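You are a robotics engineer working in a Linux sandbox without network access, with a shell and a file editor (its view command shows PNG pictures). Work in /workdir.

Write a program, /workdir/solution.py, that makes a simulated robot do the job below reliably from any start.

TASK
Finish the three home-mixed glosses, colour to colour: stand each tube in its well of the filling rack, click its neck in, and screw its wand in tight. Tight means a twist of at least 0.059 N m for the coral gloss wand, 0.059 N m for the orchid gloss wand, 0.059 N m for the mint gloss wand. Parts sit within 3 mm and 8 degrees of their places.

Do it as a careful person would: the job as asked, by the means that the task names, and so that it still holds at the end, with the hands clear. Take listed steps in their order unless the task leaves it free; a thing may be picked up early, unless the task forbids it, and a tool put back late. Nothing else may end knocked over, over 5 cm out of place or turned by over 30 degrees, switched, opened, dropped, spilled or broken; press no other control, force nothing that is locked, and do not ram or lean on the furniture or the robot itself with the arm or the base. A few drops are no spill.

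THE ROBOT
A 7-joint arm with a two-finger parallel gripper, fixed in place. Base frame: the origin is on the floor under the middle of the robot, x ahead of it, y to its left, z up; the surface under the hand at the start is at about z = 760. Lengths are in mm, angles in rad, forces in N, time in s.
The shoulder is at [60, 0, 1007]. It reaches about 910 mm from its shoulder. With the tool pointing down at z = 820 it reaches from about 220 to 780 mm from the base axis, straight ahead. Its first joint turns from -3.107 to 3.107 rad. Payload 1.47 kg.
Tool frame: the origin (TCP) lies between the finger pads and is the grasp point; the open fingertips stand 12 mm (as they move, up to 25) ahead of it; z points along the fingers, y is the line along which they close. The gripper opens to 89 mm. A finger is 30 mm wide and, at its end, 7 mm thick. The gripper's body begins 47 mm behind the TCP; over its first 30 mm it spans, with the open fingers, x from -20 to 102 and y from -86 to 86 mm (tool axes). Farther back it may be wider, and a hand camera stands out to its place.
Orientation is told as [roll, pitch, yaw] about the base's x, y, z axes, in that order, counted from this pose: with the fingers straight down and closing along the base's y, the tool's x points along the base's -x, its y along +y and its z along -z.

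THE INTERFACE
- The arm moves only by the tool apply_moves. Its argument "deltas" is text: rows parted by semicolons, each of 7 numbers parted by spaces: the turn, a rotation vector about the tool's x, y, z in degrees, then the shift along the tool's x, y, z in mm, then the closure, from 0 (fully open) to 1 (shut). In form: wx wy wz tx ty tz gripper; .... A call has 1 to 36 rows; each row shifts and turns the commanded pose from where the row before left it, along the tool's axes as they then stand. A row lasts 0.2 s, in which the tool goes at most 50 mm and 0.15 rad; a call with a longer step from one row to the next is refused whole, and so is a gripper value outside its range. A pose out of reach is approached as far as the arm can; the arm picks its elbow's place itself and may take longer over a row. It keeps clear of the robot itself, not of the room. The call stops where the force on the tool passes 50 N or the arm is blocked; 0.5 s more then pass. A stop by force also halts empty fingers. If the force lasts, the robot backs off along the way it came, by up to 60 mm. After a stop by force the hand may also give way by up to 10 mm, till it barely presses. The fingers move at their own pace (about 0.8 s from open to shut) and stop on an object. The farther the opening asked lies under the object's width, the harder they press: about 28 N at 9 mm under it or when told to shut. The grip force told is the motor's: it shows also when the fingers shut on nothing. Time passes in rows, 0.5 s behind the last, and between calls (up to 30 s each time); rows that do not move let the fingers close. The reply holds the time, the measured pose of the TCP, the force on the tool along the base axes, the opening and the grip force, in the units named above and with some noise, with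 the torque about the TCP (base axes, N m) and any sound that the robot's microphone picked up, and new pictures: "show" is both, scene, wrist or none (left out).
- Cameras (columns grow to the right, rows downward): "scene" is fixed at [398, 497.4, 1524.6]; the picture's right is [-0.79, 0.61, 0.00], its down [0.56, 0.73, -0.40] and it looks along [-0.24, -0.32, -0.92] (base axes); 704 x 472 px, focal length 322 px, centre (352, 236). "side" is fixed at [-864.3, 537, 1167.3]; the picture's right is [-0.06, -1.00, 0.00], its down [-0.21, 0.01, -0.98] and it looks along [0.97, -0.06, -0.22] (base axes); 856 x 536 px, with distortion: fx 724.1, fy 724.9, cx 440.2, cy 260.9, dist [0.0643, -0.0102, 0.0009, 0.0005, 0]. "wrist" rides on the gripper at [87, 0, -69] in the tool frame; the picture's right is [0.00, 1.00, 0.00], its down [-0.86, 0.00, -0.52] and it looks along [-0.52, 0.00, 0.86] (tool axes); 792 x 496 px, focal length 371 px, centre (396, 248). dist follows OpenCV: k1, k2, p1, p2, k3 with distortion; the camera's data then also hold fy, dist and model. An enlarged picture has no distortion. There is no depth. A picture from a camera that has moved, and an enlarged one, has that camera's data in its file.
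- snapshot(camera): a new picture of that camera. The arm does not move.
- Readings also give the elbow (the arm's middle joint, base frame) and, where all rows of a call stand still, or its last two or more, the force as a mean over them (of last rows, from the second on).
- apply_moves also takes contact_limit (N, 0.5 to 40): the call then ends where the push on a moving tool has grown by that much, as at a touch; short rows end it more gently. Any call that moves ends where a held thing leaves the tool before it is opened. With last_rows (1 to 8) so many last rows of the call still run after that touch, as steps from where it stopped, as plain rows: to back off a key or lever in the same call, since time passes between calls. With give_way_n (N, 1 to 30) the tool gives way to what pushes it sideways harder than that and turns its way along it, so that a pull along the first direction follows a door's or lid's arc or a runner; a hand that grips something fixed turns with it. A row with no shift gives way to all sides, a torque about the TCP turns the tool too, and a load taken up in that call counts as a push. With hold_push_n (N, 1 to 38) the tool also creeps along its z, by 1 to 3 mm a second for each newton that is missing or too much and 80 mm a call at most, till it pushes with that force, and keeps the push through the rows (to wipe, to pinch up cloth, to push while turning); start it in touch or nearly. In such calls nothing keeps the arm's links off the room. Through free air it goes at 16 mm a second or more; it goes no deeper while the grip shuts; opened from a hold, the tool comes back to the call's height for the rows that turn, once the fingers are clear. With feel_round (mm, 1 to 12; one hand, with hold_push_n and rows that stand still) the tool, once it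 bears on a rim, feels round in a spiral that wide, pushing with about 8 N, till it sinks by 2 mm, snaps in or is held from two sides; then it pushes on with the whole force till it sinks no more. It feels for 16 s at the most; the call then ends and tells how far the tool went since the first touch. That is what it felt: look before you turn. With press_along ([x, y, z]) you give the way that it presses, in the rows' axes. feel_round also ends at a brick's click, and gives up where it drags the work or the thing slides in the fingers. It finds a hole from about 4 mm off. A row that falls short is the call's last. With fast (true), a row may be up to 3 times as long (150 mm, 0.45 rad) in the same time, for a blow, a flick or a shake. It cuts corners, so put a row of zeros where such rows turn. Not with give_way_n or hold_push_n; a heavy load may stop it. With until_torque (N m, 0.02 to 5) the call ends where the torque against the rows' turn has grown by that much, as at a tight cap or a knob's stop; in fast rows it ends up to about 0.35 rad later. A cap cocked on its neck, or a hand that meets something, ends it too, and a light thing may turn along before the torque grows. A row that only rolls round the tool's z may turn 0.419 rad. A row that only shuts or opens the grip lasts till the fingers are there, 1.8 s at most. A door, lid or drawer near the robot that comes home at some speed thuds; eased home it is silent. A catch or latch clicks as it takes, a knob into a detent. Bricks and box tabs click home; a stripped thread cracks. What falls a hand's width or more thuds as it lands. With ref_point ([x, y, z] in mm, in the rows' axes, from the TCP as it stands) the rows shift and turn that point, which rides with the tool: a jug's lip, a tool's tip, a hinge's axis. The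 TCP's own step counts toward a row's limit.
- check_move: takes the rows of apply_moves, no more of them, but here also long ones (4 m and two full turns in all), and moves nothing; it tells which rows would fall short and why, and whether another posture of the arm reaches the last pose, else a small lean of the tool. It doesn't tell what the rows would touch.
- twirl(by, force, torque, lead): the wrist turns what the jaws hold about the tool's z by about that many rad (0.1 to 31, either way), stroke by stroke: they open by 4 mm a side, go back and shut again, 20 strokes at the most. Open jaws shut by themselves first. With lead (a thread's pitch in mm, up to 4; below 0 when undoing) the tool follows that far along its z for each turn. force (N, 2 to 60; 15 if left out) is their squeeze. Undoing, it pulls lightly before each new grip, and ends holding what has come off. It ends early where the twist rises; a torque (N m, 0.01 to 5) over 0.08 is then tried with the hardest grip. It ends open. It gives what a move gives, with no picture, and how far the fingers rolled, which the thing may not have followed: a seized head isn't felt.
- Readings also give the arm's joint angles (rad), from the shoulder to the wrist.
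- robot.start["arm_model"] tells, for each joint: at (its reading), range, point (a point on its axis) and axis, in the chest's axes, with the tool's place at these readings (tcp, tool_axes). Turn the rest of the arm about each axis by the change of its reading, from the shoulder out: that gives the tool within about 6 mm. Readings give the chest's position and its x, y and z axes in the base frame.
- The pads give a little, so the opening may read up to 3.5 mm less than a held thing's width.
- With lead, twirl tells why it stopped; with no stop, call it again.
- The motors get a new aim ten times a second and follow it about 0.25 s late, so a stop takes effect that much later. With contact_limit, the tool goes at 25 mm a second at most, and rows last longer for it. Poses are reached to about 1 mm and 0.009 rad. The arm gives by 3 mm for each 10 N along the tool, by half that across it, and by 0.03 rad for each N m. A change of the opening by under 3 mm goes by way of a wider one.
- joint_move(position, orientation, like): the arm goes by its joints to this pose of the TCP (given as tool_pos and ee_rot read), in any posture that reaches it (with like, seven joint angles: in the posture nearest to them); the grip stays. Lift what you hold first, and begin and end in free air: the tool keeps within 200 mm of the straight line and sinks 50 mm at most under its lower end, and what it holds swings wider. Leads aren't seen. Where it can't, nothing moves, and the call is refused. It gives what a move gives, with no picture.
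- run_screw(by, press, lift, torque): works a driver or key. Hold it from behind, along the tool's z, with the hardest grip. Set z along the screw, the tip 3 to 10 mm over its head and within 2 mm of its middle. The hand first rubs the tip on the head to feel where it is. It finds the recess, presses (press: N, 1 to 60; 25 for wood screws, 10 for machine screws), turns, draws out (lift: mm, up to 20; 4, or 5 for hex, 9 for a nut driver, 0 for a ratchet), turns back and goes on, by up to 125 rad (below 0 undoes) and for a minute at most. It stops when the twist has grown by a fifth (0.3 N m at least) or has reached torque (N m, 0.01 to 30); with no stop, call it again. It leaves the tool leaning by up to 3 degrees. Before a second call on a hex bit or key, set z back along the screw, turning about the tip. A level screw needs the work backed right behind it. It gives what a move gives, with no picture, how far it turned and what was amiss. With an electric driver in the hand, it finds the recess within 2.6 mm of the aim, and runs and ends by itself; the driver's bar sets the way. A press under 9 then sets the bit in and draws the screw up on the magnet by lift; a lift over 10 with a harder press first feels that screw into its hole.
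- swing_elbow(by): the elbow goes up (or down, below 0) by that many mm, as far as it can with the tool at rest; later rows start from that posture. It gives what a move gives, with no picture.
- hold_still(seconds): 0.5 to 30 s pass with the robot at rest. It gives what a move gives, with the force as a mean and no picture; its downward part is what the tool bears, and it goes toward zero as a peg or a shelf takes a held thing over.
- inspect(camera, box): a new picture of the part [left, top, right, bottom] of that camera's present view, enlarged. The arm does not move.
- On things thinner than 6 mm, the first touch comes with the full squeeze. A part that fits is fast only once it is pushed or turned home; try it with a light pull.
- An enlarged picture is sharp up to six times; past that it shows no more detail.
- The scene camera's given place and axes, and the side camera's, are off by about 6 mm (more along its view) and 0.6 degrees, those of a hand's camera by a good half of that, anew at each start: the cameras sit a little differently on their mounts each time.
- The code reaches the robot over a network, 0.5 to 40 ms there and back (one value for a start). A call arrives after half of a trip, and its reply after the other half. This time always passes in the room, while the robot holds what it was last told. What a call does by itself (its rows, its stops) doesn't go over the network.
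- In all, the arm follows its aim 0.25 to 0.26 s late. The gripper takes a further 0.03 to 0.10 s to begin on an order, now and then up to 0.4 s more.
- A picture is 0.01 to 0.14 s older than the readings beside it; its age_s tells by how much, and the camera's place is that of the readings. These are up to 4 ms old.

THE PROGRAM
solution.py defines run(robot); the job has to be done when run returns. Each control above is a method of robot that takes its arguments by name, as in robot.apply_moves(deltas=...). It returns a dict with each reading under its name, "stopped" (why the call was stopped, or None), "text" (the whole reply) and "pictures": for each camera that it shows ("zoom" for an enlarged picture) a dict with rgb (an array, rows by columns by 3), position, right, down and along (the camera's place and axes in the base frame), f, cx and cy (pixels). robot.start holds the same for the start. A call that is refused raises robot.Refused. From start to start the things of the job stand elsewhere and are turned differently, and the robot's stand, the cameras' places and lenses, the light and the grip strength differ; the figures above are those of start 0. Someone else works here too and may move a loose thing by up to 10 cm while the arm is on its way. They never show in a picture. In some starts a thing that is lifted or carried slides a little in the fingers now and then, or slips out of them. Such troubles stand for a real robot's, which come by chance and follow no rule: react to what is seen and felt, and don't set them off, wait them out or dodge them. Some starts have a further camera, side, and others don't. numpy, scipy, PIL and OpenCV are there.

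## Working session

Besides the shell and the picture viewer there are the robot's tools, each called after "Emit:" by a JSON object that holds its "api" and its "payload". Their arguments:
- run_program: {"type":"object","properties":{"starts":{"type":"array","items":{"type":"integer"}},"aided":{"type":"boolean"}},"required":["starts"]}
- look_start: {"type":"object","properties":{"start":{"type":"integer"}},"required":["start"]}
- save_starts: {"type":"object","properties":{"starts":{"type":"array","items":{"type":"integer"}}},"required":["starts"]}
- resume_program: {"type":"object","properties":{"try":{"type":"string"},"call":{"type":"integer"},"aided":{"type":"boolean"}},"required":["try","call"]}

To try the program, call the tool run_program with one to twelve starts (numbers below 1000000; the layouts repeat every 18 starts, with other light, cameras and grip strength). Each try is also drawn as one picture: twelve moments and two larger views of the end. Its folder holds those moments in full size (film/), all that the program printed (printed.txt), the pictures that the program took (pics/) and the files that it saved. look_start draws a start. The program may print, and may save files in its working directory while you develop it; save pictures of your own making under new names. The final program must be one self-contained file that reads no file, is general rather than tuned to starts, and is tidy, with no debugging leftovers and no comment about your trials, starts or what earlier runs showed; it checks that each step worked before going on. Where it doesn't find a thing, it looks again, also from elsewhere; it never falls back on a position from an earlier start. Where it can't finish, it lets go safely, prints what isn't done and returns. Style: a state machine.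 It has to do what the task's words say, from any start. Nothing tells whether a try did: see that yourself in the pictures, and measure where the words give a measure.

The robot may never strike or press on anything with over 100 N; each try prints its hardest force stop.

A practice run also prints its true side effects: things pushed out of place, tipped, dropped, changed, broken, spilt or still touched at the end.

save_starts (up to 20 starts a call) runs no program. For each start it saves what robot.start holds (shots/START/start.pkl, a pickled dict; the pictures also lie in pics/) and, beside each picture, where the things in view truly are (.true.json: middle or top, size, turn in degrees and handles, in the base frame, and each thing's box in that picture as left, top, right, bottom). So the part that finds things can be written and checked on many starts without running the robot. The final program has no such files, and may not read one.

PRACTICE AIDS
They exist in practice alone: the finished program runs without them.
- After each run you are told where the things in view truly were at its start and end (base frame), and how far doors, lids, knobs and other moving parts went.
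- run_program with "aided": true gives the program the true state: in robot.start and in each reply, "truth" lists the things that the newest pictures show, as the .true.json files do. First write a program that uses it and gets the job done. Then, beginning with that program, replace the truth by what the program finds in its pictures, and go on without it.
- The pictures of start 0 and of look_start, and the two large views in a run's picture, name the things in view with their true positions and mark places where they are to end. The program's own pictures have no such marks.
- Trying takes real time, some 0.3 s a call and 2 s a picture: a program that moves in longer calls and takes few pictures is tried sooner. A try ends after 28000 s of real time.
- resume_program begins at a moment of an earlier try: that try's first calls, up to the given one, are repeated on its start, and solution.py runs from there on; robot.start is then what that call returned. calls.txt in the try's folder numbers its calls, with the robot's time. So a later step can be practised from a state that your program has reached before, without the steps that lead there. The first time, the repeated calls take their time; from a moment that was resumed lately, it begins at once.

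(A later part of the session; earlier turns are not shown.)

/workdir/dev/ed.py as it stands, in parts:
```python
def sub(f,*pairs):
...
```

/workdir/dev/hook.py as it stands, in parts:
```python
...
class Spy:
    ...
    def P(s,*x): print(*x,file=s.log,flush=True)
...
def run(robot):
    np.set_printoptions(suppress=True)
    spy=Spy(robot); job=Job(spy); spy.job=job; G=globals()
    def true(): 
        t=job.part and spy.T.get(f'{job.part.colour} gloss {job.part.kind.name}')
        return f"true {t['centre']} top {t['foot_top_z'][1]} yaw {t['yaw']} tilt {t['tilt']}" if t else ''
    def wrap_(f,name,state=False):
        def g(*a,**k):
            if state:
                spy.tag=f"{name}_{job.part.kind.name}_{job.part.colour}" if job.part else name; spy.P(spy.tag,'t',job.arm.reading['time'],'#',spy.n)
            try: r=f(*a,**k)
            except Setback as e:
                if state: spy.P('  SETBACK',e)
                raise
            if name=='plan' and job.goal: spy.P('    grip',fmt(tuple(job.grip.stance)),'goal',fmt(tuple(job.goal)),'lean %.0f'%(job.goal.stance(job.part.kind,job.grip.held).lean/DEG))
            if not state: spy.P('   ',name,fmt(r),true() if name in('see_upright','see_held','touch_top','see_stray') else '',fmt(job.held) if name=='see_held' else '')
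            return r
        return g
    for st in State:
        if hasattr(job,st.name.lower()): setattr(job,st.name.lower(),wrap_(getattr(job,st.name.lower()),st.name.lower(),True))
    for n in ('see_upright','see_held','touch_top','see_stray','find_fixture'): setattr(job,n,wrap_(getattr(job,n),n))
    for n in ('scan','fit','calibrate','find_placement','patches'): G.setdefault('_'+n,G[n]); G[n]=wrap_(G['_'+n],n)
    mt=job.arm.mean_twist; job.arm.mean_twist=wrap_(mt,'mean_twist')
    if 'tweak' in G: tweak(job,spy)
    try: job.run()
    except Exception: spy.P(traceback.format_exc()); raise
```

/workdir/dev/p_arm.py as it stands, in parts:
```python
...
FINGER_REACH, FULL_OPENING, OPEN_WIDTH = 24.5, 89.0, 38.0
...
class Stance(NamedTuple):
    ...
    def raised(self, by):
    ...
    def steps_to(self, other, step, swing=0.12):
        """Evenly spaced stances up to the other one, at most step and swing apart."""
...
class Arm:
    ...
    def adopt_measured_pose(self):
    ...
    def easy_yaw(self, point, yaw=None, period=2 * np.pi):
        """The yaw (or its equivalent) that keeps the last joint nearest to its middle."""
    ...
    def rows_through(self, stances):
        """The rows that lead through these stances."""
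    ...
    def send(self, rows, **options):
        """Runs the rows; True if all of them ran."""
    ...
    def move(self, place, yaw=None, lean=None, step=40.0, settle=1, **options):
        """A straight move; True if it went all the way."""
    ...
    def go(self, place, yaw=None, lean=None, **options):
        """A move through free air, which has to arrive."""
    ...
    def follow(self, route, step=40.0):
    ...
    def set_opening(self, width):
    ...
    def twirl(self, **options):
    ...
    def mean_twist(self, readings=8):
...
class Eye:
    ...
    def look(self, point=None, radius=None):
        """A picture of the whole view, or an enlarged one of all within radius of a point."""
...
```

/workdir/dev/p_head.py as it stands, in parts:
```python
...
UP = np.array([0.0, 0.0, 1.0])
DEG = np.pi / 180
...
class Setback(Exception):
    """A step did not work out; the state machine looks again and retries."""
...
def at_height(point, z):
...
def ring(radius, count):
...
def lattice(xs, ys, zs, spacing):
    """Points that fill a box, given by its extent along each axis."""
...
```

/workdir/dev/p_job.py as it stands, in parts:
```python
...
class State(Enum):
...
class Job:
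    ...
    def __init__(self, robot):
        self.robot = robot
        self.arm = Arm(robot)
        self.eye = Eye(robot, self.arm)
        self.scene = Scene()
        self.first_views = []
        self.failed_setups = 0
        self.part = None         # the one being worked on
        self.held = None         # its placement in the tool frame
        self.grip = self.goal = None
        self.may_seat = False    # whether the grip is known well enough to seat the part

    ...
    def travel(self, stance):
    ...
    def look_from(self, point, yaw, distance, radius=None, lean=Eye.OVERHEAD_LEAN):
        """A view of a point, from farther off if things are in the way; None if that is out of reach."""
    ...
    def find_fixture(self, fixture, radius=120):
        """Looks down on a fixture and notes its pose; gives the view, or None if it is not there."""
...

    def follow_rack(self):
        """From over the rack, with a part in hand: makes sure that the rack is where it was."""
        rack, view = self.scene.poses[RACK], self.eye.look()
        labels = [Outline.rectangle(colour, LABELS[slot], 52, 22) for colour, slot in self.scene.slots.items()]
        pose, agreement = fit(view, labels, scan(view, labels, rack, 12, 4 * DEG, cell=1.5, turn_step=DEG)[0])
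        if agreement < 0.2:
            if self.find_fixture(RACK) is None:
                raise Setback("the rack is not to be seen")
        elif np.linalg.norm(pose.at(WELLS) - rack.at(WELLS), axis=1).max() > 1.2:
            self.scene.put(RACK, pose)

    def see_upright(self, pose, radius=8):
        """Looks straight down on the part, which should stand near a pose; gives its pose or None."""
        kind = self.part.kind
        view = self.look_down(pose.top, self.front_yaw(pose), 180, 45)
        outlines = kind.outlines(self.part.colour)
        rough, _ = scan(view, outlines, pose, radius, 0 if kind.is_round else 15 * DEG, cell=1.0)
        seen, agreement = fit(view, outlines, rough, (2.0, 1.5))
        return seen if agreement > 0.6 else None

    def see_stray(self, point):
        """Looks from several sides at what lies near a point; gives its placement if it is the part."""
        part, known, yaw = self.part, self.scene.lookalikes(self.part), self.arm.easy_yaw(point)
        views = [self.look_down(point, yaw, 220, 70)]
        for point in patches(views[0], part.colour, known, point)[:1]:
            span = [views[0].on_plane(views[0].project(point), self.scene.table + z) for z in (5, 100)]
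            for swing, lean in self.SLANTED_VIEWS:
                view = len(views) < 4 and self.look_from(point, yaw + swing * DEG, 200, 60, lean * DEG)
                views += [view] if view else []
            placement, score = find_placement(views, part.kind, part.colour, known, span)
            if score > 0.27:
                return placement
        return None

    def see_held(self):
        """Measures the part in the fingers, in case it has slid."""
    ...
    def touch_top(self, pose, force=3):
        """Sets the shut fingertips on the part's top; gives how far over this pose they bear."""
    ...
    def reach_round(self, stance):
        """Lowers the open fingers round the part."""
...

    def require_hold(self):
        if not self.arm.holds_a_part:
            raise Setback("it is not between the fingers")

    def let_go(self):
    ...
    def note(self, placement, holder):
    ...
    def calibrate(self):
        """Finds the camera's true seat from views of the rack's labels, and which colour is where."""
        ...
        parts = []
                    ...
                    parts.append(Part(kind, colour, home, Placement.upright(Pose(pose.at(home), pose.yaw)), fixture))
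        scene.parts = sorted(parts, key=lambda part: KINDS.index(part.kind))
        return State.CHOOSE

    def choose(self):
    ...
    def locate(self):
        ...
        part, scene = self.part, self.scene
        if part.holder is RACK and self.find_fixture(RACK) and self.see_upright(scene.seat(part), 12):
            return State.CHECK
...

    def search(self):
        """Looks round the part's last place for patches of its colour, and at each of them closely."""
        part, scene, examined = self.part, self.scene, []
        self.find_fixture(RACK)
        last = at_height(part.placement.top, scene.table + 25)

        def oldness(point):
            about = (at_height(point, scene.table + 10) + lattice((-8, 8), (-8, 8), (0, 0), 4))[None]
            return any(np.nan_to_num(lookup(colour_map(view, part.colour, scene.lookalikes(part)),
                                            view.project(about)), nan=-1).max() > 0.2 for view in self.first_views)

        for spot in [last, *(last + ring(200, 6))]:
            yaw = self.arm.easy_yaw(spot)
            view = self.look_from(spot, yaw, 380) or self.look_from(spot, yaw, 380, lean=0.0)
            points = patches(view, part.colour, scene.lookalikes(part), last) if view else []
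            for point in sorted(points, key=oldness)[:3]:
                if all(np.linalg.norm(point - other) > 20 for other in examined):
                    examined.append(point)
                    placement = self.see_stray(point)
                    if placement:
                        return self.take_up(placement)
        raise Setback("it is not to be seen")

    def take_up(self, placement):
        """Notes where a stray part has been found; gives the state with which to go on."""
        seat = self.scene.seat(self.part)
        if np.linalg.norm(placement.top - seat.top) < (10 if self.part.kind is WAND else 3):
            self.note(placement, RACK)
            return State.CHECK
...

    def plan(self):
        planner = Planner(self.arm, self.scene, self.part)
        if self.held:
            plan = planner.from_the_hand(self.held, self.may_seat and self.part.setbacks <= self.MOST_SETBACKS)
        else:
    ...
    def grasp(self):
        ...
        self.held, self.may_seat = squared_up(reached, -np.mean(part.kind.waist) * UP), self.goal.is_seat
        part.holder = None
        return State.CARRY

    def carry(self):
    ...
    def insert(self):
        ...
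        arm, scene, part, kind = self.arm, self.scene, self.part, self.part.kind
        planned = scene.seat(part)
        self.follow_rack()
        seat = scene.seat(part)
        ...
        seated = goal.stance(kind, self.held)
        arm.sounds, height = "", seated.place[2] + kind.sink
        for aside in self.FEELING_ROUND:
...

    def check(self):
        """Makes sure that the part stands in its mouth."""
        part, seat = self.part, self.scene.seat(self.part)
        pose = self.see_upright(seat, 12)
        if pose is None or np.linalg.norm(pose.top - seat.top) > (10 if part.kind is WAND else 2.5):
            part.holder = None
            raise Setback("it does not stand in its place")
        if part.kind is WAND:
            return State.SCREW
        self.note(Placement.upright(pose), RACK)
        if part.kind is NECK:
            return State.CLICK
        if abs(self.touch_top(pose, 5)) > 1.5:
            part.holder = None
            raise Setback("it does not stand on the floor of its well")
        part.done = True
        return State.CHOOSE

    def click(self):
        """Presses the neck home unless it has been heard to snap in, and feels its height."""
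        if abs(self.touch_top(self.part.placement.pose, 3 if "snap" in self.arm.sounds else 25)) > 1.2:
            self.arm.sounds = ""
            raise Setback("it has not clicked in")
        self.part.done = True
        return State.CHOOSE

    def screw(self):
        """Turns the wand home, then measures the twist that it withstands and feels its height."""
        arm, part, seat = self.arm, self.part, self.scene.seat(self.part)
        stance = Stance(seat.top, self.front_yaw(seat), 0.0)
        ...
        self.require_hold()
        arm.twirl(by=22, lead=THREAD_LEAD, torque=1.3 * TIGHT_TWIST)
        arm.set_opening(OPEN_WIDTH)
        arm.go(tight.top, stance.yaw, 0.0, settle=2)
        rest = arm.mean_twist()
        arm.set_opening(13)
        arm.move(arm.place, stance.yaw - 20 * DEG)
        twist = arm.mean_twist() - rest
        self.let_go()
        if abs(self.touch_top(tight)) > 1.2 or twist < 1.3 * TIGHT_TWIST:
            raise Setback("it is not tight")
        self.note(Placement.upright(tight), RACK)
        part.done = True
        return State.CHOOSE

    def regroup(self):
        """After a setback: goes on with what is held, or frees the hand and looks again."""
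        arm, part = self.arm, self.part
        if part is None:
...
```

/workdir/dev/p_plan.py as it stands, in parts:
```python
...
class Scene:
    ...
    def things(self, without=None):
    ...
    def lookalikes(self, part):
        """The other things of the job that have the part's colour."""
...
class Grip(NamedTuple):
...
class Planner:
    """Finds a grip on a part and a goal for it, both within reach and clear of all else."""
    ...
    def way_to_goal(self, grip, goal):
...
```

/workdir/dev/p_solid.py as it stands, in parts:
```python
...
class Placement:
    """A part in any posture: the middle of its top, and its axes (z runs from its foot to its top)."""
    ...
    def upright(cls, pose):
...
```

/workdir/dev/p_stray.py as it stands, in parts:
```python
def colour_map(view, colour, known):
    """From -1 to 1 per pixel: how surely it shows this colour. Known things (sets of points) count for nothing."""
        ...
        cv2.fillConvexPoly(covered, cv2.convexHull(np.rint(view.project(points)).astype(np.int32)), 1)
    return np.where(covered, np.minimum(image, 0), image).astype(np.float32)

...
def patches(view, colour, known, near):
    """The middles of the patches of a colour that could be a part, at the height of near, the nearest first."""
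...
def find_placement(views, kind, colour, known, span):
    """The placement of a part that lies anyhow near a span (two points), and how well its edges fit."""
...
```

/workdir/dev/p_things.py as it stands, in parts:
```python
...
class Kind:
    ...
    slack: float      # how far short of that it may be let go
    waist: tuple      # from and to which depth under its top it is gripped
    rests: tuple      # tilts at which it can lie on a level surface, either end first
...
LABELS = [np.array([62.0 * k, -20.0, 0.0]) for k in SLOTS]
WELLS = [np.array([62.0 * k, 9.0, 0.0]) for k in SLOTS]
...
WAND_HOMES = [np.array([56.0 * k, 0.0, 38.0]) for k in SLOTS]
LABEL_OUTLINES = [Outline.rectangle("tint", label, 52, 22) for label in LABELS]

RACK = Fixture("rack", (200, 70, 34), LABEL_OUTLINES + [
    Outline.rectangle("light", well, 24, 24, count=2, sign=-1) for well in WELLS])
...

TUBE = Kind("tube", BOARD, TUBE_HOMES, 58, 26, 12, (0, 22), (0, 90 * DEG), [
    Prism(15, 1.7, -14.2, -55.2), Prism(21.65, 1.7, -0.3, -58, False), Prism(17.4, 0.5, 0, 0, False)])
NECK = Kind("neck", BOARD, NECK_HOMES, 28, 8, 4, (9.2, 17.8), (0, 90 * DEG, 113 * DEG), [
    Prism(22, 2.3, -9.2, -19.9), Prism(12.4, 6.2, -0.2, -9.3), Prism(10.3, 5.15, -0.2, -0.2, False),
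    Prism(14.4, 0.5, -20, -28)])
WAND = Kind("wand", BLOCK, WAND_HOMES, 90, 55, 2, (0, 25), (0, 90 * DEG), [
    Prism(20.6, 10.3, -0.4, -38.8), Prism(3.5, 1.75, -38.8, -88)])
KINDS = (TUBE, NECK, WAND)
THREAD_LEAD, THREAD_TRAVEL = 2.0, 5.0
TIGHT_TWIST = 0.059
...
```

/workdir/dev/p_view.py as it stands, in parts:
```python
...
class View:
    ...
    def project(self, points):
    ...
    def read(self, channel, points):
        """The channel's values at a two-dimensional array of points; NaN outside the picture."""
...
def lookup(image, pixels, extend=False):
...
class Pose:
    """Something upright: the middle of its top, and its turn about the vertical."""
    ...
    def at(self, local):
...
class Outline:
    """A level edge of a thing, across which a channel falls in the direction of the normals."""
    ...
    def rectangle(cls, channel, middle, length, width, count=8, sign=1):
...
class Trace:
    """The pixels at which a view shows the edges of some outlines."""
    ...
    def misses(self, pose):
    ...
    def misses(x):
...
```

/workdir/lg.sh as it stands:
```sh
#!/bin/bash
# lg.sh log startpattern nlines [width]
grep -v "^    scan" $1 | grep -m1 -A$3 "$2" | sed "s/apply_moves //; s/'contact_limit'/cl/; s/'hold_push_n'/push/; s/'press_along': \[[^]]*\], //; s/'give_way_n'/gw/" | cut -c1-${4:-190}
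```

```bash
cd /workdir && cat dev/ed.py build.sh; sed -n 1,60p dev/mock.py; cat dev/x1.py dev/x2.py 2>/dev/null | head -60
```

```text
def sub(f,*pairs):
    f='/workdir/dev/'+f; s=open(f).read()
    for a,b in pairs:
        assert a in s,(f,a); s=s.replace(a,b)
    open(f,'w').write(s)
#!/bin/bash
# build.sh [extra files]: with no argument the final program
cd /workdir; cat dev/p_head.py dev/p_arm.py dev/p_view.py dev/p_solid.py dev/p_stray.py dev/p_things.py dev/p_plan.py dev/p_job.py "$@" > solution.py; python -c "import ast;ast.parse(open('solution.py').read())"; python -m pyflakes solution.py 2>/dev/null | head; wc -l solution.py
"""Crude stand-in for the simulator: kinematic hand, painted pictures. Only for catching logic errors."""
import sys,os,numpy as np,cv2,runpy,json
from scipy.spatial.transform import Rotation as Rot
D='/tmp/mock'+sys.argv[1]; os.makedirs(D,exist_ok=True); os.chdir(D); os.system(f'rm -f {D}/*')
S=runpy.run_path('/workdir/solution.py'); g=S['Job'].__init__.__globals__; globals().update({k:v for k,v in g.items() if not k.startswith('__')})
COL=dict(coral=(225,105,68),orchid=(135,75,165),mint=(85,175,135))
def prism(pl,w,l,c,top,bot,col):
    a=(np.arange(4)[:,None]*90+np.linspace(.1,89.9,5)).ravel()*DEG; o=np.c_[np.cos(a),np.sin(a),0*a]; r=np.sign(o)*([w/2-c,l/2-c,0])+o*c
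    T,B=pl.at(r+top*UP),pl.at(r+bot*UP)
    return [(T,col),(B[::-1],col)]+[(np.array([T[i],B[i],B[(i+1)%20],T[(i+1)%20]]),col) for i in range(20)]
class Refused(Exception): pass
class Mock:
    Refused=Refused
    def __init__(s,n,drops):
        T={t['name']:t for f in __import__('glob').glob(f'/workdir/shots/{n}/pics/*.true.json') for t in json.load(open(f))['things']}
        s.rng=np.random.default_rng(n); s.drops=drops
        up=lambda t:Placement(at_height(t['centre'],t['foot_top_z'][1]),turn('z',t['yaw']*DEG))
        s.rack,s.board=up(T['filling rack']),up(T['tube board']); m=up(T['mint gloss wand']); s.block=Placement(m.top-38*UP,m.axes); s.parts={}
        for K,F,order in((TUBE,s.board,'mint coral orchid'),(NECK,s.board,'orchid mint coral'),(WAND,s.block,'coral mint orchid')):
            for c,h in zip(order.split(),K.homes): s.parts[K,c]=Placement(F.at(h),F.axes)
        s.p=np.array([300.,350,1090]); s.R=TOOL_DOWN.copy(); s.yaw=0.; s.op=89.; s.held=None; s.t=0; s.mount=s.rng.normal(size=6)*[2,2,2,.004,.004,.004]; s.tight=set(); s.since=0
        s.start=s.rep(); s.start['pictures']={'wrist':s.pic(370.7,396,248)}
    def rep(s,stopped=None,**k):
        b=np.arctan2(s.p[1],s.p[0]-60)
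        return dict(stopped=stopped,text='',time=s.t,tool_pos=s.p.round(1),ee_rot=Rot.from_matrix(s.R@TOOL_DOWN).as_euler('xyz').round(3),ft_force=np.zeros(3),moment=[0,0,.15*(s.held in s.tight)],opening=s.op,gripper_force=0,**{'joint angles':[b,0,0,0,0,1,b-s.yaw-np.pi]},**k)
    def pic(s,f,cx,cy):
        d=dict(rgb=np.zeros((496,792,3),'u1'),f=f,cx=cx,cy=cy); v=View(d,s.p,s.R,s.mount); im=np.full((496,792,3),(90,48,38),'u1')
        def paint(polys,cull=True):
            for P,c in sorted(polys,key=lambda x:-np.linalg.norm(x[0].mean(0)-v.place)):
                n=np.cross(P[1]-P[0],P[len(P)//2]-P[0]); n/=np.linalg.norm(n)+1e-9
                if (cull and n@(v.place-P[0])<0) or ((P-v.place)@v.axes[:,2]).min()<10: continue
                cv2.fillConvexPoly(im,np.rint(v.project(P)*16).astype('i4'),[x*(.6+.4*max(n[2],0)) for x in c],cv2.LINE_AA,4)
        paint(prism(s.board,170,105,3,0,-16,(190,185,175))); paint(prism(s.rack,200,70,3,0,-34,(170,170,170)))
        for c,l,w in zip(COL,LABELS,WELLS):
            paint(prism(Placement(s.rack.at(l),s.rack.axes),52,22,.1,0,0,COL[c])[:1]); paint(prism(Placement(s.rack.at(w),s.rack.axes),25,25,.1,0,0,(60,60,60))[:1])
        paint(prism(s.block,170,60,3,0,-62,(190,155,100))); items=[]
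        for (K,c),pl in s.parts.items():
            P={TUBE:[(21.65,1.7,-.3,-58,(55,50,48))],NECK:[(12.4,6.2,-.2,-9.3,(190,190,190)),(22,2.3,-9.2,-19.9,COL[c]),(14.4,.5,-20,-28,(150,150,150))],WAND:[(20.6,10.3,-.3,-38.8,COL[c]),(3.5,1.75,-38.8,-88,(170,160,160))]}[K]
            for w,cc,t,b,col in P:
                if pl.axes[2,2]>.99 and (K,c)!=s.held and b<-25 and K is not TUBE and w<15: continue
                e=pl.local(v.place)[2]; items.append((np.linalg.norm(pl.at(-K.length/2*UP)-v.place)+.01*abs(e-(t+b)/2),prism(pl,w,w,cc,t,b,col)))
            if K is TUBE: items.append((items[-1][0]-.001,prism(pl,15,15,1.7,-14.2,-55,COL[c])))
        for _,P in sorted(items,key=lambda x:-x[0]): paint(P)
        d['rgb']=np.clip(cv2.GaussianBlur(im,(0,0),.8)+s.rng.normal(size=im.shape)*2,0,255).astype('u1'); return d
    def snapshot(s,camera): return s.rep(pictures={'wrist':s.pic(370.7,396,248)})
    def inspect(s,camera,box):
        k=792/(box[2]-box[0]); return s.rep(pictures={'zoom':s.pic(370.7*k,(396-box[0])*k,(248-box[1])*k)})
    def hold_still(s,seconds): return s.rep()
    def check_move(s,deltas): assert deltas.count(';')<36; return s.rep()
    def seat(s,K,c): return s.rack.at(WELLS[list(COL).index(c)])+UP*{TUBE:32,NECK:52,WAND:87}[K]
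    def twirl(s,**k):
        if s.held and s.held not in s.tight: s.parts[s.held].top[2]-=5; s.p[2]-=5; s.tight.add(s.held)
        s.held=None; s.op=30; return s.rep()
    def fall(s,key,how):
        K=key[0]; pl=s.parts[key]
        for _ in range(999):
            xy=pl.top+s.rng.normal(size=3)*70
            if all((abs(F.local(xy))[:2]>np.array(z)/2+K.length/2+8).any() for F,z in((s.rack,(200,70)),(s.board,(170,105)),(s.block,(170,60)))): break
        A=turn('z',s.rng.uniform(0,7))@turn('y',dict(lie=np.pi/2,stand=0,flip=np.pi)[how]); z=760+(K.length/2 if how!='lie' else 10.8)
        s.parts[key]=Placement(at_height(xy,z)+A[:,2]*K.length/2,A); print('MOCK drop',key[1],K.name,how,xy.round(),A[:,2].round(2))
def tweak(job,spy):
    a=job.arm; orig=job.insert; P=spy.P
    def trials():
        kind,seat=job.part.kind,job.seat(job.part); col=job.part.colour
        job.see_held(); seated,lean=job.holding_pose(seat.top,a.yaw); yaw=a.yaw; R=tool_axes(yaw,0)
        lead={'tube':26,'neck':8,'wand':7}[kind.name]
        def st(tag):
            r=a.reading; P('  X',tag,'d',np.round(R.T@(a.measured_place-seated)*[1,1,-1],1),'F',np.round(R.T@np.array(r.get('mean force',r['ft_force']))*[1,1,-1],1),'yaw',round((a.yaw-yaw)/DEG,1),'lean',round((a.lean-lean)/DEG,1),'t',r['time'],r.get('heard') or '')
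        if kind is WAND: a.go(seated+(kind.sink+4)*UP,lean=lean,step=10,settle=2); a.move(seated+(lead+3)*UP,step=4,contact_limit=5)
        plan={'tube':{'coral':[('A',1.2,0),('A',0,-1.2)],'orchid':[('B',1.2,0),('C',1.2,0),('C',-1,1.2),('B',-1,1.2)],'mint':[('E',1.2,0),('E',-1,1.2),('C',0,0),('C',2,0)]},
              'neck':{'coral':[('A',1.2,0),('A',0,-1.2)],'orchid':[('C',1.2,0),('C',-1,1.2),('C',0,2)],'mint':[('B',1.2,0),('E',-1,1.2)]},
              'wand':{'coral':[('A',1.2,0)],'orchid':[('C',1.2,0),('C',-1,1.2)],'mint':[('B',1.2,0)]}}[kind.name][col]
        for m,dx,dy in plan:
            s0=seated+R@[dx,dy,0]; a.go(s0+(lead+3)*UP,yaw,lean,step=5,settle=2); st(f'{m} start')
            if m=='A':
                for k in np.arange(0,9,1.):
                    a.move(s0+(lead-k)*UP,settle=3); st(f'  {lead-k}')
                    if a.reading['ft_force'][2]>(10 if kind is TUBE else 5): break
            if m in 'BC':
                a.move(s0+(0 if kind is TUBE else 1)*UP,step=3,contact_limit=3); st('  touch')
                if a.reading['stopped']:
                    a.press(6 if kind is TUBE else 3,2.0,**({'give_way_n':1} if m=='C' else {})); st('  press')
            if m=='E':
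                a.send([[0,0,0,*(a.axes.T@[0,0,-1.5]),a.closure]]*int((lead+2)/1.5),give_way_n=1,contact_limit=10 if kind is TUBE else 5); a.adopt_measured_pose(); st('  giveway')
            if 'snap' in str(a.reading.get('heard')): break
            a.go(at_height(a.place,seated[2]+lead+3),step=5)
        else:
            a.go(seated+(lead+3)*UP,yaw,lean,step=5,settle=2); a.move(seated-5*UP,step=3,contact_limit=3); st('final touch'); a.press(kind.push,2.0,give_way_n=1); st('final')
        job.clicked=True
        a.set_opening(38); job.held,job.part.placement=None,Placement.upright(seat); a.go(a.place+35*UP,step=15,settle=0)
        return State.FASTEN
    job.insert=trials
    def screw(pose):
        yaw=job.front_yaw(pose); job.travel(pose.top+33*UP,yaw,0.); a.move(pose.top,step=8,contact_limit=4); a.set_opening(0)
        a.reading=spy.twirl(by=22,lead=2.0,torque={'coral':.077,'orchid':.1,'mint':.15}[job.part.colour]); a.adopt_measured_pose(); a.set_opening(38)
        for w in (16,13,10):
            a.go(at_height(pose.top,a.place[2]),yaw,0.,settle=2); rest=a.mean_twist(); a.set_opening(w); g=a.reading['gripper_force']
            ok=a.move(a.place,yaw-20*DEG); P('  X twist',w,g,round(a.mean_twist()-rest,3),round(rest,3)); a.set_opening(38)
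        a.go(at_height(pose.top,a.place[2]),yaw,0.,settle=2); a.set_opening(0)
        a.send([[0,0,2,0,0,0,a.closure]]*15,until_torque=.1); a.adopt_measured_pose(); P('  X until',(a.yaw-yaw)/DEG,round(a.mean_twist()-rest,3)); a.set_opening(38)
        a.go(a.place+35*UP,step=15,settle=0); return 1
    job.screw=screw
def tweak(job,spy):
    a=job.arm; P=spy.P; rng=np.random.default_rng(int(a.place[0]*10))
    if 'side' in spy.start['pictures'] and abs(a.place[0]-35)<3:
        c=spy.start['pictures']['side']; p0=a.place.copy()
        for yaw,w in ((0,38),(0,22),(0,70),(-90,38)):
            a.set_opening(w); a.go(p0,yaw*DEG,0,settle=2); spy.tag=f'hand{yaw}_{w}'
            q=np.array([c['right'],c['down'],c['along']])@(p0+[0,0,90]-c['position']); u,v=q[:2]/q[2]*724+[440,261]
            spy.inspect(camera='side',box=[int(u-190),max(0,int(v-119)),int(u+190),max(0,int(v-119))+238])
    def carry():
        kind,seat=job.part.kind,job.seat(job.part); yaw=job.front_yaw(seat); nm=f'{job.part.colour} gloss {kind.name}'
        over,lean=job.holding_pose(seat.top+(kind.sink+12)*UP,yaw)
        foot=dict(tube=838,neck=845,wand=870)[kind.name]; h=foot+kind.length+kind.grip
        a.go(at_height(a.place,h),step=15,settle=0); f=rng.uniform(.05,.9); end=a.place+f*(at_height(over,h)-a.place)
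        n=int(np.linalg.norm(end-a.place)/25)+1; d=a.axes.T@(end-a.place)/n
        a.send([[0,0,0,*d,1]]*n+[[0,0,0,*d,.7]]*2); a.adopt_measured_pose(); job.held=None; a.set_opening(60); a.go(at_height(a.place,960))
        spy.tag=f'wide_{kind.name}_{job.part.colour}'; drop=at_height(end,775); job.look_from(drop,a.easy_yaw(drop),380); t=spy.T[nm]; c=np.array(t['centre'],float); P('DROP',nm,np.round(drop),t)
        n=0
        for sw,ln in ((0,22.6),(90,-8),(-90,-8),(0,50),(0,-8)):
```

```bash
cd /workdir && ./lg.sh runs/015_start5/log.txt "locate_wand" 60 200; cat runs/015_start5/printed.txt
```

```text
locate_wand_coral t 279.4 # 207
    fit (Pose([556.64 244.11 859.84],-42.1), 1.000)  
    see_upright Pose([556.64 244.11 859.84],-42.1) true [557.0, 244.0, 815.0] top 860.0 yaw -41.0 tilt 0 
plan_wand_coral t 282.8 # 211
    grip ([556.642  244.1114 859.3432], -2.305, 0.000) goal ([425.4632 442.3291 835.8432], -2.358, 0.000, True) lean 0
grasp_wand_coral t 282.8 # 212
  #216 {cl: 4} t 290.1 [557.8, 242.3, 858.0] F [-0.2, -0.9, -0.3] op 37.9   
carry_wand_coral t 291.9 # 218
insert_wand_coral t 297.5 # 221
    fit (Pose([463.06 392.38 793.84],-44.9), 0.719)  
    see_held None true [426.0, 442.0, 902.0] top 947.0 yaw -45.0 tilt 0 Pl([ 0.5 -0.  -1.3],ax[ 0.003  0.    -1.   ])
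  #227 {cl: 3} t 307.1 [424.5, 441.8, 884.1] F [0.4, 0.5, 1.1] op 20.6  stopped in row 21: TOUCH 
  #229 {cl: 3} t 309.6 [426.5, 442.4, 880.6] F [-0.2, -0.3, -0.1] op 20.6  stopped in row 4: TOUCH 
check_wand_coral t 311.8 # 231
    fit (Pose([426.08 442.78 880.84],-45.1), 0.781)  
    see_upright Pose([426.08 442.78 880.84],-45.1) true [426.0, 443.0, 836.0] top 881.0 yaw -44.0 tilt 0 
screw_wand_coral t 315.3 # 235
  #237 {cl: 4} t 319.4 [424.6, 442.9, 881.2] F [0.1, 0.2, -0.2] op 37.7   
  #240 twirl {'by': 22, 'lead': 2.0, 'torque': 0.0767} t 375.6 [425.5, 442.1, 877.4] F [0.0, 0.1, -1.0] op 31.4  the twist at the wrist rose to the torque asked for 
    mean_twist 0.003  
    mean_twist 0.283  
  #267 {cl: 3} t 404.9 [425.6, 442.5, 900.0] F [0.6, 0.3, -0.2] op 0.0  stopped in row 9: TOUCH 
    touch_top -0.403 true [426.0, 443.0, 831.0] top 876.0 yaw -47.0 tilt 0 
choose_wand_coral t 406.7 # 269
locate_wand_orchid t 406.7 # 269
    fit (Pose([640.2  168.92 859.84],-42.1), 1.000)  
    see_upright Pose([640.2  168.92 859.84],-42.1) true [640.0, 169.0, 815.0] top 860.0 yaw -41.0 tilt 0 
plan_wand_orchid t 410.4 # 272
    grip ([640.2016 168.9197 859.3432], -2.305, 0.000) goal ([469.5218 399.4859 835.8432], -2.381, 0.000, True) lean 0
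grasp_wand_orchid t 410.4 # 273
  #277 {cl: 4} t 417.4 [640.9, 169.7, 859.1] F [0.4, 0.4, 0.4] op 38.0   
carry_wand_orchid t 419.2 # 279
insert_wand_orchid t 425.6 # 282
    fit (Pose([463.11 392.33 793.84],-44.9), 0.719)  
    see_held None true [470.0, 399.0, 903.0] top 948.0 yaw -45.0 tilt 0 Pl([-1.3  0.  -0.1],ax[ 0.004  0.    -1.   ])
  #288 {cl: 3} t 434.8 [471.8, 400.5, 883.9] F [-1.0, 0.2, 0.8] op 20.9  stopped in row 21: TOUCH 
  #290 {cl: 3} t 437.2 [471.7, 400.0, 884.1] F [-0.6, -0.5, 0.4] op 20.9  stopped in row 4: TOUCH 
  #292 {cl: 3} t 439.7 [471.3, 400.5, 880.4] F [-0.3, 0.4, -0.5] op 20.9  stopped in row 5: TOUCH 
check_wand_orchid t 441.9 # 294
    fit (Pose([469.43 399.31 880.84],-46.4), 0.875)  
    see_upright Pose([469.43 399.31 880.84],-46.4) true [470.0, 399.0, 836.0] top 881.0 yaw -45.0 tilt 0 
screw_wand_orchid t 445.4 # 298
  #300 {cl: 4} t 449.5 [468.9, 400.7, 881.5] F [0.0, 0.0, -0.7] op 37.4   
  #303 twirl {'by': 22, 'lead': 2.0, 'torque': 0.0767} t 505.5 [469.0, 398.4, 878.6] F [0.4, 0.1, -0.5] op 31.7  the twist at the wrist rose to the torque asked for 
    mean_twist 0.008  
    mean_twist 0.299  
  #330 {cl: 3} t 534.9 [469.4, 398.4, 899.6] F [-0.2, 0.1, 1.1] op 0.1  stopped in row 10: TOUCH 
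    touch_top -0.413 true [469.0, 399.0, 831.0] top 876.0 yaw -48.0 tilt 0 
choose_wand_orchid t 536.7 # 332
locate_wand_mint t 536.7 # 332
    fit (Pose([598.47 206.2  859.84],-42.1), 1.000)  
    see_upright Pose([598.47 206.2  859.84],-42.1) true [599.0, 206.0, 815.0] top 860.0 yaw -41.0 tilt 0 
plan_wand_mint t 540.1 # 335
    grip ([598.4698 206.2044 859.3432], -2.305, 0.000) goal ([512.4496 355.1105 835.8432], -2.388, 0.000, True) lean 0
grasp_wand_mint t 540.1 # 336
  #340 {cl: 4} t 547.3 [599.2, 206.1, 858.9] F [1.2, 0.1, -0.2] op 38.2   
carry_wand_mint t 549.1 # 342
insert_wand_mint t 554.1 # 345
    fit (Pose([462.81 392.5  793.84],-45.0), 0.583)  
    see_held None true [511.0, 356.0, 903.0] top 948.0 yaw -46.0 tilt 0 Pl([-0.3 -0.  -0.5],ax[ 0.002  0.    -1.   ])
  #351 {cl: 3} t 563.9 [513.3, 355.2, 880.1] F [1.0, -0.3, 0.5] op 20.8  stopped in row 22: TOUCH 
All three glosses are finished.
```

```bash
cd /workdir && cat > /tmp/e1.py <<'E'
exec(open('/workdir/dev/ed.py').read())
s=open('/workdir/dev/p_job.py').read()
def between(a,b): 
    i=s.index(a); return s[i:s.index(b,i)]
sub('p_things.py',('''LABEL_OUTLINES = [Outline.rectangle("tint", label, 52, 22) for label in LABELS]
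''','''LABEL_OUTLINES = [Outline.rectangle("tint", label, 52, 22) for label in LABELS]
RACK_RIM = Outline.rectangle("white", np.zeros(3), 200, 70, count=16)
'''))
sub('p_job.py',
(between('    def follow_rack(self):','    def see_upright('),'''    def require_rack(self):
        """From over the rack, with a part in hand: makes sure that a side and an end of it are where they were."""
        rack, stance = self.scene.poses[RACK], self.arm.stance
        trace = Trace.follow(self.eye.look(), [RACK_RIM], rack, 3.0)
        normals = trace.normals[np.abs(trace.misses(rack)) < 1.5, :2]
        if np.maximum((normals > 0).sum(axis=0), (normals < 0).sum(axis=0)).min() > 10:
            return
        if not self.find_fixture(RACK) or np.abs(self.scene.poses[RACK].at(WELLS) - rack.at(WELLS)).max() > 1.5:
            raise Setback("the rack has been moved")
        self.travel(stance)

'''),
('''    def see_stray(self, point):''','''    def see_seated(self):
        """The part's pose if it stands in its mouth, else None."""
        seat = self.scene.seat(self.part)
        pose = self.see_upright(seat, 12)
        return pose if pose and np.linalg.norm(pose.top - seat.top) < self.part.kind.play else None

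    def see_stray(self, point):'''),
('''            placement, score = find_placement(views, part.kind, part.colour, known, span)
            if score > 0.27:
                return placement
''','''            if len(views) > 2:
                placement, score = find_placement(views, part.kind, part.colour, known, span)
                if score > 0.27 and placement.at(part.kind.middle)[2] > self.scene.table + 3:
                    return placement
'''),
('''        if part.holder is RACK and self.find_fixture(RACK) and self.see_upright(scene.seat(part), 12):''',
 '''        if part.handled and self.find_fixture(RACK) and self.see_seated():'''),
(between('    def search(self):','    def take_up('),'''    def search(self):
        """Looks round the part's last place for new patches of its colour, and at each of them closely."""
        part, scene, examined = self.part, self.scene, []
        last, known = at_height(part.placement.top, scene.table + 25), scene.lookalikes(part)
        at_first = [(view, colour_map(view, part.colour, scene.first_lookalikes(part))) for view in self.first_views]

        def is_new(point):
            about = (at_height(point, scene.table + 15) + lattice((-8, 8), (-8, 8), (0, 0), 4))[None]
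            return not any((lookup(image, view.project(about)) > 0.2).any() for view, image in at_first)

        for spot in [last, *(last + ring(200, 6))]:
            yaw = self.arm.easy_yaw(spot)
            view = self.look_from(spot, yaw, 380) or self.look_from(spot, yaw, 380, lean=0.0)
            for point in filter(is_new, patches(view, part.colour, known, last) if view else []):
                if len(examined) < 6 and all(np.linalg.norm(point - other) > 20 for other in examined):
                    examined.append(point)
                    placement = self.see_stray(point)
                    if placement:
                        return self.take_up(placement)
        raise Setback("it is not to be seen")

'''),
('''< (10 if self.part.kind is WAND else 3):
            self.note(placement, RACK)''','''< self.part.kind.play and self.see_seated():'''),
('''        part.holder = None
        return State.CARRY''','''        part.holder, part.handled = None, True
        return State.CARRY'''),
(between('        planned = scene.seat(part)\n','        arm.sounds, height'),'''        self.require_rack()
        self.see_held()
        seat = scene.seat(part)
        seated = self.goal._replace(middle=seat.at(kind.middle)).stance(kind, self.held)
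'''),
(between('    def check(self):','    def screw(self):'),'''    def check(self):
        """Makes sure that the part stands in its mouth, and a tube on the floor of its well."""
        part, pose = self.part, self.see_seated()
        if pose is None:
            raise Setback("it does not stand in its place")
        if part.kind is WAND:
            return State.SCREW
        self.note(Placement.upright(pose), RACK)
        return State.CLICK if part.kind is NECK else self.judge_height(5)

    def click(self):
        """Presses the neck home, unless it has been heard to snap in."""
        heard, self.arm.sounds = self.arm.sounds, ""
        return self.judge_height(3 if "snap" in heard else 25)

    def judge_height(self, force):
        """Bears on the part's top; it is done if that is at the right height, else it is to be taken anew."""
        part, pose = self.part, self.part.placement.pose
        excess = self.touch_top(pose, force)
        if excess < -2:
            raise Setback("it is not where it was seen")
        if excess > 1.3:
            self.note(Placement.upright(Pose(pose.top + excess * UP, pose.yaw)), None)
            part.setbacks += 1
            return State.PLAN if part.setbacks <= self.MOST_SETBACKS else State.CHOOSE
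        part.done = True
        return State.CHOOSE

'''),
(between('        arm.twirl(by=22','    def regroup('),'''        arm.twirl(by=22, lead=THREAD_LEAD, torque=1.3 * TIGHT_TWIST)
        holds = any(self.twist_borne(stance._replace(place=tight.top), width) > 1.3 * TIGHT_TWIST for width in (16, 13))
        self.let_go()
        excess = self.touch_top(tight)
        if holds and excess > 1.2:
            self.travel(stance.raised(Planner.HOVER + 5))
            self.reach_round(stance)
            arm.twirl(by=-7, lead=-THREAD_LEAD)
            self.let_go()
            raise Setback("it has jammed short of its end, and has been undone")
        if not holds or abs(excess) > 1.2:
            raise Setback("it is not tight")
        self.note(Placement.upright(tight), RACK)
        part.done = True
        return State.CHOOSE

'''),
('''    def require_hold(self):''','''    def twist_borne(self, stance, width):
        """Turns a light grip on the wand until the pads slide on it; gives the twist that it then bears."""
        arm = self.arm
        arm.set_opening(OPEN_WIDTH)
        arm.go(*stance, settle=2)
        rest = arm.mean_twist()
        arm.set_opening(width)
        arm.move(arm.place, stance.yaw - 20 * DEG)
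        return arm.mean_twist() - rest

    def require_hold(self):'''),
(between('        if self.held:\n            part.placement = self.held','        self.held = None\n        arm.set_opening(OPEN'),'''        if self.held and arm.holds_a_part:
            if part.setbacks <= self.MOST_SETBACKS + 2:
                return State.PLAN
            arm.move(at_height(arm.place, self.scene.table), step=5, contact_limit=2)
        if self.held:
            self.note(Placement(at_height(arm.place, self.scene.table), np.eye(3)), None)
'''),
)
sub('p_things.py',
('''    waist: tuple ''','''    play: float       # how far its top may then lean off the middle
    waist: tuple '''),
('58, 26, 12, (0, 22)','58, 26, 12, 2.5, (0, 22)'),('28, 8, 4, (9.2','28, 8, 4, 2.5, (9.2'),('90, 55, 2, (0, 25)','90, 55, 2, 10, (0, 25)'))
E
python3 /tmp/e1.py; grep -n "def lookalikes" -A12 dev/p_plan.py; grep -c MOVED runs/*/log.txt | head -30
```

```text
77:    def lookalikes(self, part):
78-        """The other things of the job that have the part's colour."""
79-        label = LABELS[self.slots[part.colour]]
80-        things = [self.poses[RACK].at(label + lattice((-29, 29), (-16, 14), (0, 0), 60)),
81-                  self.poses[RACK].at(label + lattice((-29, 29), (-16, -14), (-RACK.size[2], 0), 60))]
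82-        for other in self.parts:
83-            if other.colour == part.colour and other is not part:
84-                things.append(other.placement.at(lattice((-13, 13), (-13, 13), (other.kind.body.bottom - 2, 0), 60)))
85-        return things
86-
87-
88-# ---------------------------------------------------------------- Planning a grip and a delivery
89-
runs/009_start1/log.txt:0
runs/009_start14/log.txt:0
runs/009_start2/log.txt:0
runs/009_start6/log.txt:0
runs/009_start8/log.txt:0
runs/009_start9/log.txt:0
runs/010_start3/log.txt:0
runs/010_start4/log.txt:0
runs/011_start3/log.txt:1
runs/011_start4/log.txt:0
runs/012_start4/log.txt:0
runs/013_start0/log.txt:4
runs/013_start10/log.txt:0
runs/013_start8/log.txt:0
runs/015_start12/log.txt:0
runs/015_start5/log.txt:0
runs/015_start8/log.txt:0
runs/015_start9/log.txt:0
```

```bash
cd /workdir && cat > /tmp/e2.py <<'E'
exec(open('/workdir/dev/ed.py').read())
sub('p_job.py',
('''        at_first = [(view, colour_map(view, part.colour, scene.first_lookalikes(part))) for view in self.first_views]
''','''        at_first = [(view, colour_map(view, part.colour, self.first_things)) for view in self.first_views]
'''),
('''        self.first_views = []
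''','''        self.first_views = []    # of the table as it was found
        self.first_things = []   # the things of the job as they then stood
'''),
('''        scene.parts = sorted(parts, key=lambda part: KINDS.index(part.kind))
''','''        scene.parts = sorted(parts, key=lambda part: KINDS.index(part.kind))
        self.first_things = scene.things()
'''))
sub('p_stray.py',('''    return np.where(covered, np''','''    return np.where(cv2.dilate(covered, np.ones((7, 7))), np'''))
E
python3 /tmp/e2.py
cat > dev/x3.py <<'E'


DROPS={'tube','neck','wand'}
def tweak(job,spy):
    a=job.arm; P=spy.P; rng=np.random.default_rng(int(abs(a.place[0]*10+a.place[1]*7))); dropped=set(); carry=job.carry
    def dropping():
        part=job.part
        if part in dropped or part.kind.name not in DROPS: return carry()
        dropped.add(part); route=Planner(a,job.scene,part).way_to_goal(Grip(a.stance,job.held),job.goal)
        st=[s for p,q in zip([a.stance]+route,route) for s in p.steps_to(q,20)]; n=int(rng.integers(2,len(st)+1))
        rows=a.rows_through(st[:n+1])
        for r in rows[-2:]: r[6]=.7
        a.send(rows+[[0]*6+[.7]]*3); a.adopt_measured_pose(); P('DROP',part,n,'of',len(st),a.place)
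        a.closure=.7
        raise Setback('dropped on purpose')
    job.carry=dropping
E
python3 - <<'E'
exec(open('/workdir/dev/ed.py').read())
sub('hook.py',("'see_stray','find_fixture')","'see_stray','find_fixture','twist_borne')"),("    mt=job.arm.mean_twist; job.arm.mean_twist=wrap_(mt,'mean_twist')\n",""))
E
./build.sh dev/hook.py; export OMP_NUM_THREADS=1; (timeout 500 python3 dev/mock.py 0 coraltube=lie mintwand=lie > /tmp/m0.txt 2>&1 &) ; timeout 500 python3 dev/mock.py 9 orchidneck=lie > /tmp/m9.txt 2>&1; sleep 20; cat /tmp/m0.txt /tmp/m9.txt
```

```text
1516 solution.py
MOCK release coral tube off seat [0.1 0.1 0. ] top [390.6 337.3 826. ] axis [-0.  0.  1.]
MOCK release orchid tube off seat [0.1 0.  0. ] top [434.4 293.4 826. ] axis [-0.  0.  1.]
MOCK release mint tube off seat [0.1 0.1 0. ] top [478.3 249.6 826. ] axis [0. 0. 1.]
MOCK release coral neck off seat [0.  0.1 0. ] top [390.5 337.3 846. ] axis [0. 0. 1.]
MOCK drop orchid neck lie [382. 437. 986.] [ 0.24 -0.97  0.  ]
carry, the orchid neck: the move stopped short (the held thing left the tool)
MOCK release orchid neck off seat [-72.3 -92.  -75.7] top [362.1 201.4 770.3] axis [ 0.589 -0.808  0.009]
MOCK release orchid neck off seat [-80.6 -80.8 -58. ] top [353.7 212.6 788. ] axis [ 0. -0.  1.]
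MOCK release orchid neck off seat [-0.   0.1  0. ] top [434.4 293.4 846. ] axis [ 0.    -0.001  1.   ]
MOCK release mint neck off seat [0.1 0.1 0. ] top [478.3 249.7 846. ] axis [0. 0. 1.]
MOCK release coral wand off seat [-0.1  0.1  0. ] top [390.4 337.3 881. ] axis [0. 0. 1.]
MOCK release coral wand off seat [-0.1  0.1 -5. ] top [390.4 337.3 876. ] axis [0. 0. 1.]
MOCK release orchid wand off seat [-0.1  0.2  0. ] top [434.2 293.5 881. ] axis [-0.  0.  1.]
MOCK release orchid wand off seat [-0.1  0.2 -5. ] top [434.2 293.5 876. ] axis [-0.  0.  1.]
MOCK release mint wand off seat [0.  0.2 0. ] top [478.2 249.8 881. ] axis [-0.  0.  1.]
MOCK release mint wand off seat [ 0.   0.2 -5. ] top [478.2 249.8 876. ] axis [-0.  0.  1.]
All three glosses are finished.
```

```bash
sleep 120; cat /tmp/m0.txt
```

```text
MOCK drop coral tube lie [ 23. 437. 925.] [-0.95  0.3   0.  ]
carry, the coral tube: the move stopped short (the held thing left the tool)
MOCK release coral tube off seat [ -36.4 -124.5   -7.9] top [248.2 318.7 818.1] axis [ 0.004 -0.     1.   ]
MOCK release coral tube off seat [ 0.1 -0.1  0. ] top [284.6 443.2 826. ] axis [ 0.004 -0.002  1.   ]
MOCK release orchid tube off seat [0.  0.1 0. ] top [328.4 399.5 826. ] axis [-0. -0.  1.]
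MOCK release mint tube off seat [0.2 0.2 0. ] top [372.4 355.7 826. ] axis [ 0. -0.  1.]
MOCK release coral neck off seat [ 0.  -0.1  0. ] top [284.5 443.1 846. ] axis [ 0. -0.  1.]
MOCK release orchid neck off seat [-0.   0.1  0. ] top [328.3 399.5 846. ] axis [ 0. -0.  1.]
MOCK release mint neck off seat [0.3 0.3 0. ] top [372.5 355.8 846. ] axis [ 0. -0.  1.]
MOCK release coral wand off seat [0.  0.1 0. ] top [284.5 443.3 881. ] axis [-0. -0.  1.]
MOCK release coral wand off seat [ 0.   0.1 -5. ] top [284.5 443.3 876. ] axis [-0. -0.  1.]
MOCK release orchid wand off seat [-0.   0.2  0. ] top [328.3 399.5 881. ] axis [-0. -0.  1.]
MOCK release orchid wand off seat [-0.   0.2 -5. ] top [328.3 399.5 876. ] axis [-0. -0.  1.]
MOCK drop mint wand lie [523. 365. 775.] [0.24 0.97 0.  ]
carry, the mint wand: the move stopped short (the held thing left the tool)
MOCK release mint wand off seat [-163.4  -14.1 -110.8] top [208.8 341.4 770.2] axis [-0.862  0.508  0.002]
MOCK release mint wand off seat [-0.   0.2  0. ] top [372.2 355.7 881. ] axis [ 0.001 -0.002  1.   ]
MOCK release mint wand off seat [-0.   0.2 -5. ] top [372.2 355.7 876. ] axis [ 0.001 -0.002  1.   ]
All three glosses are finished.
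```

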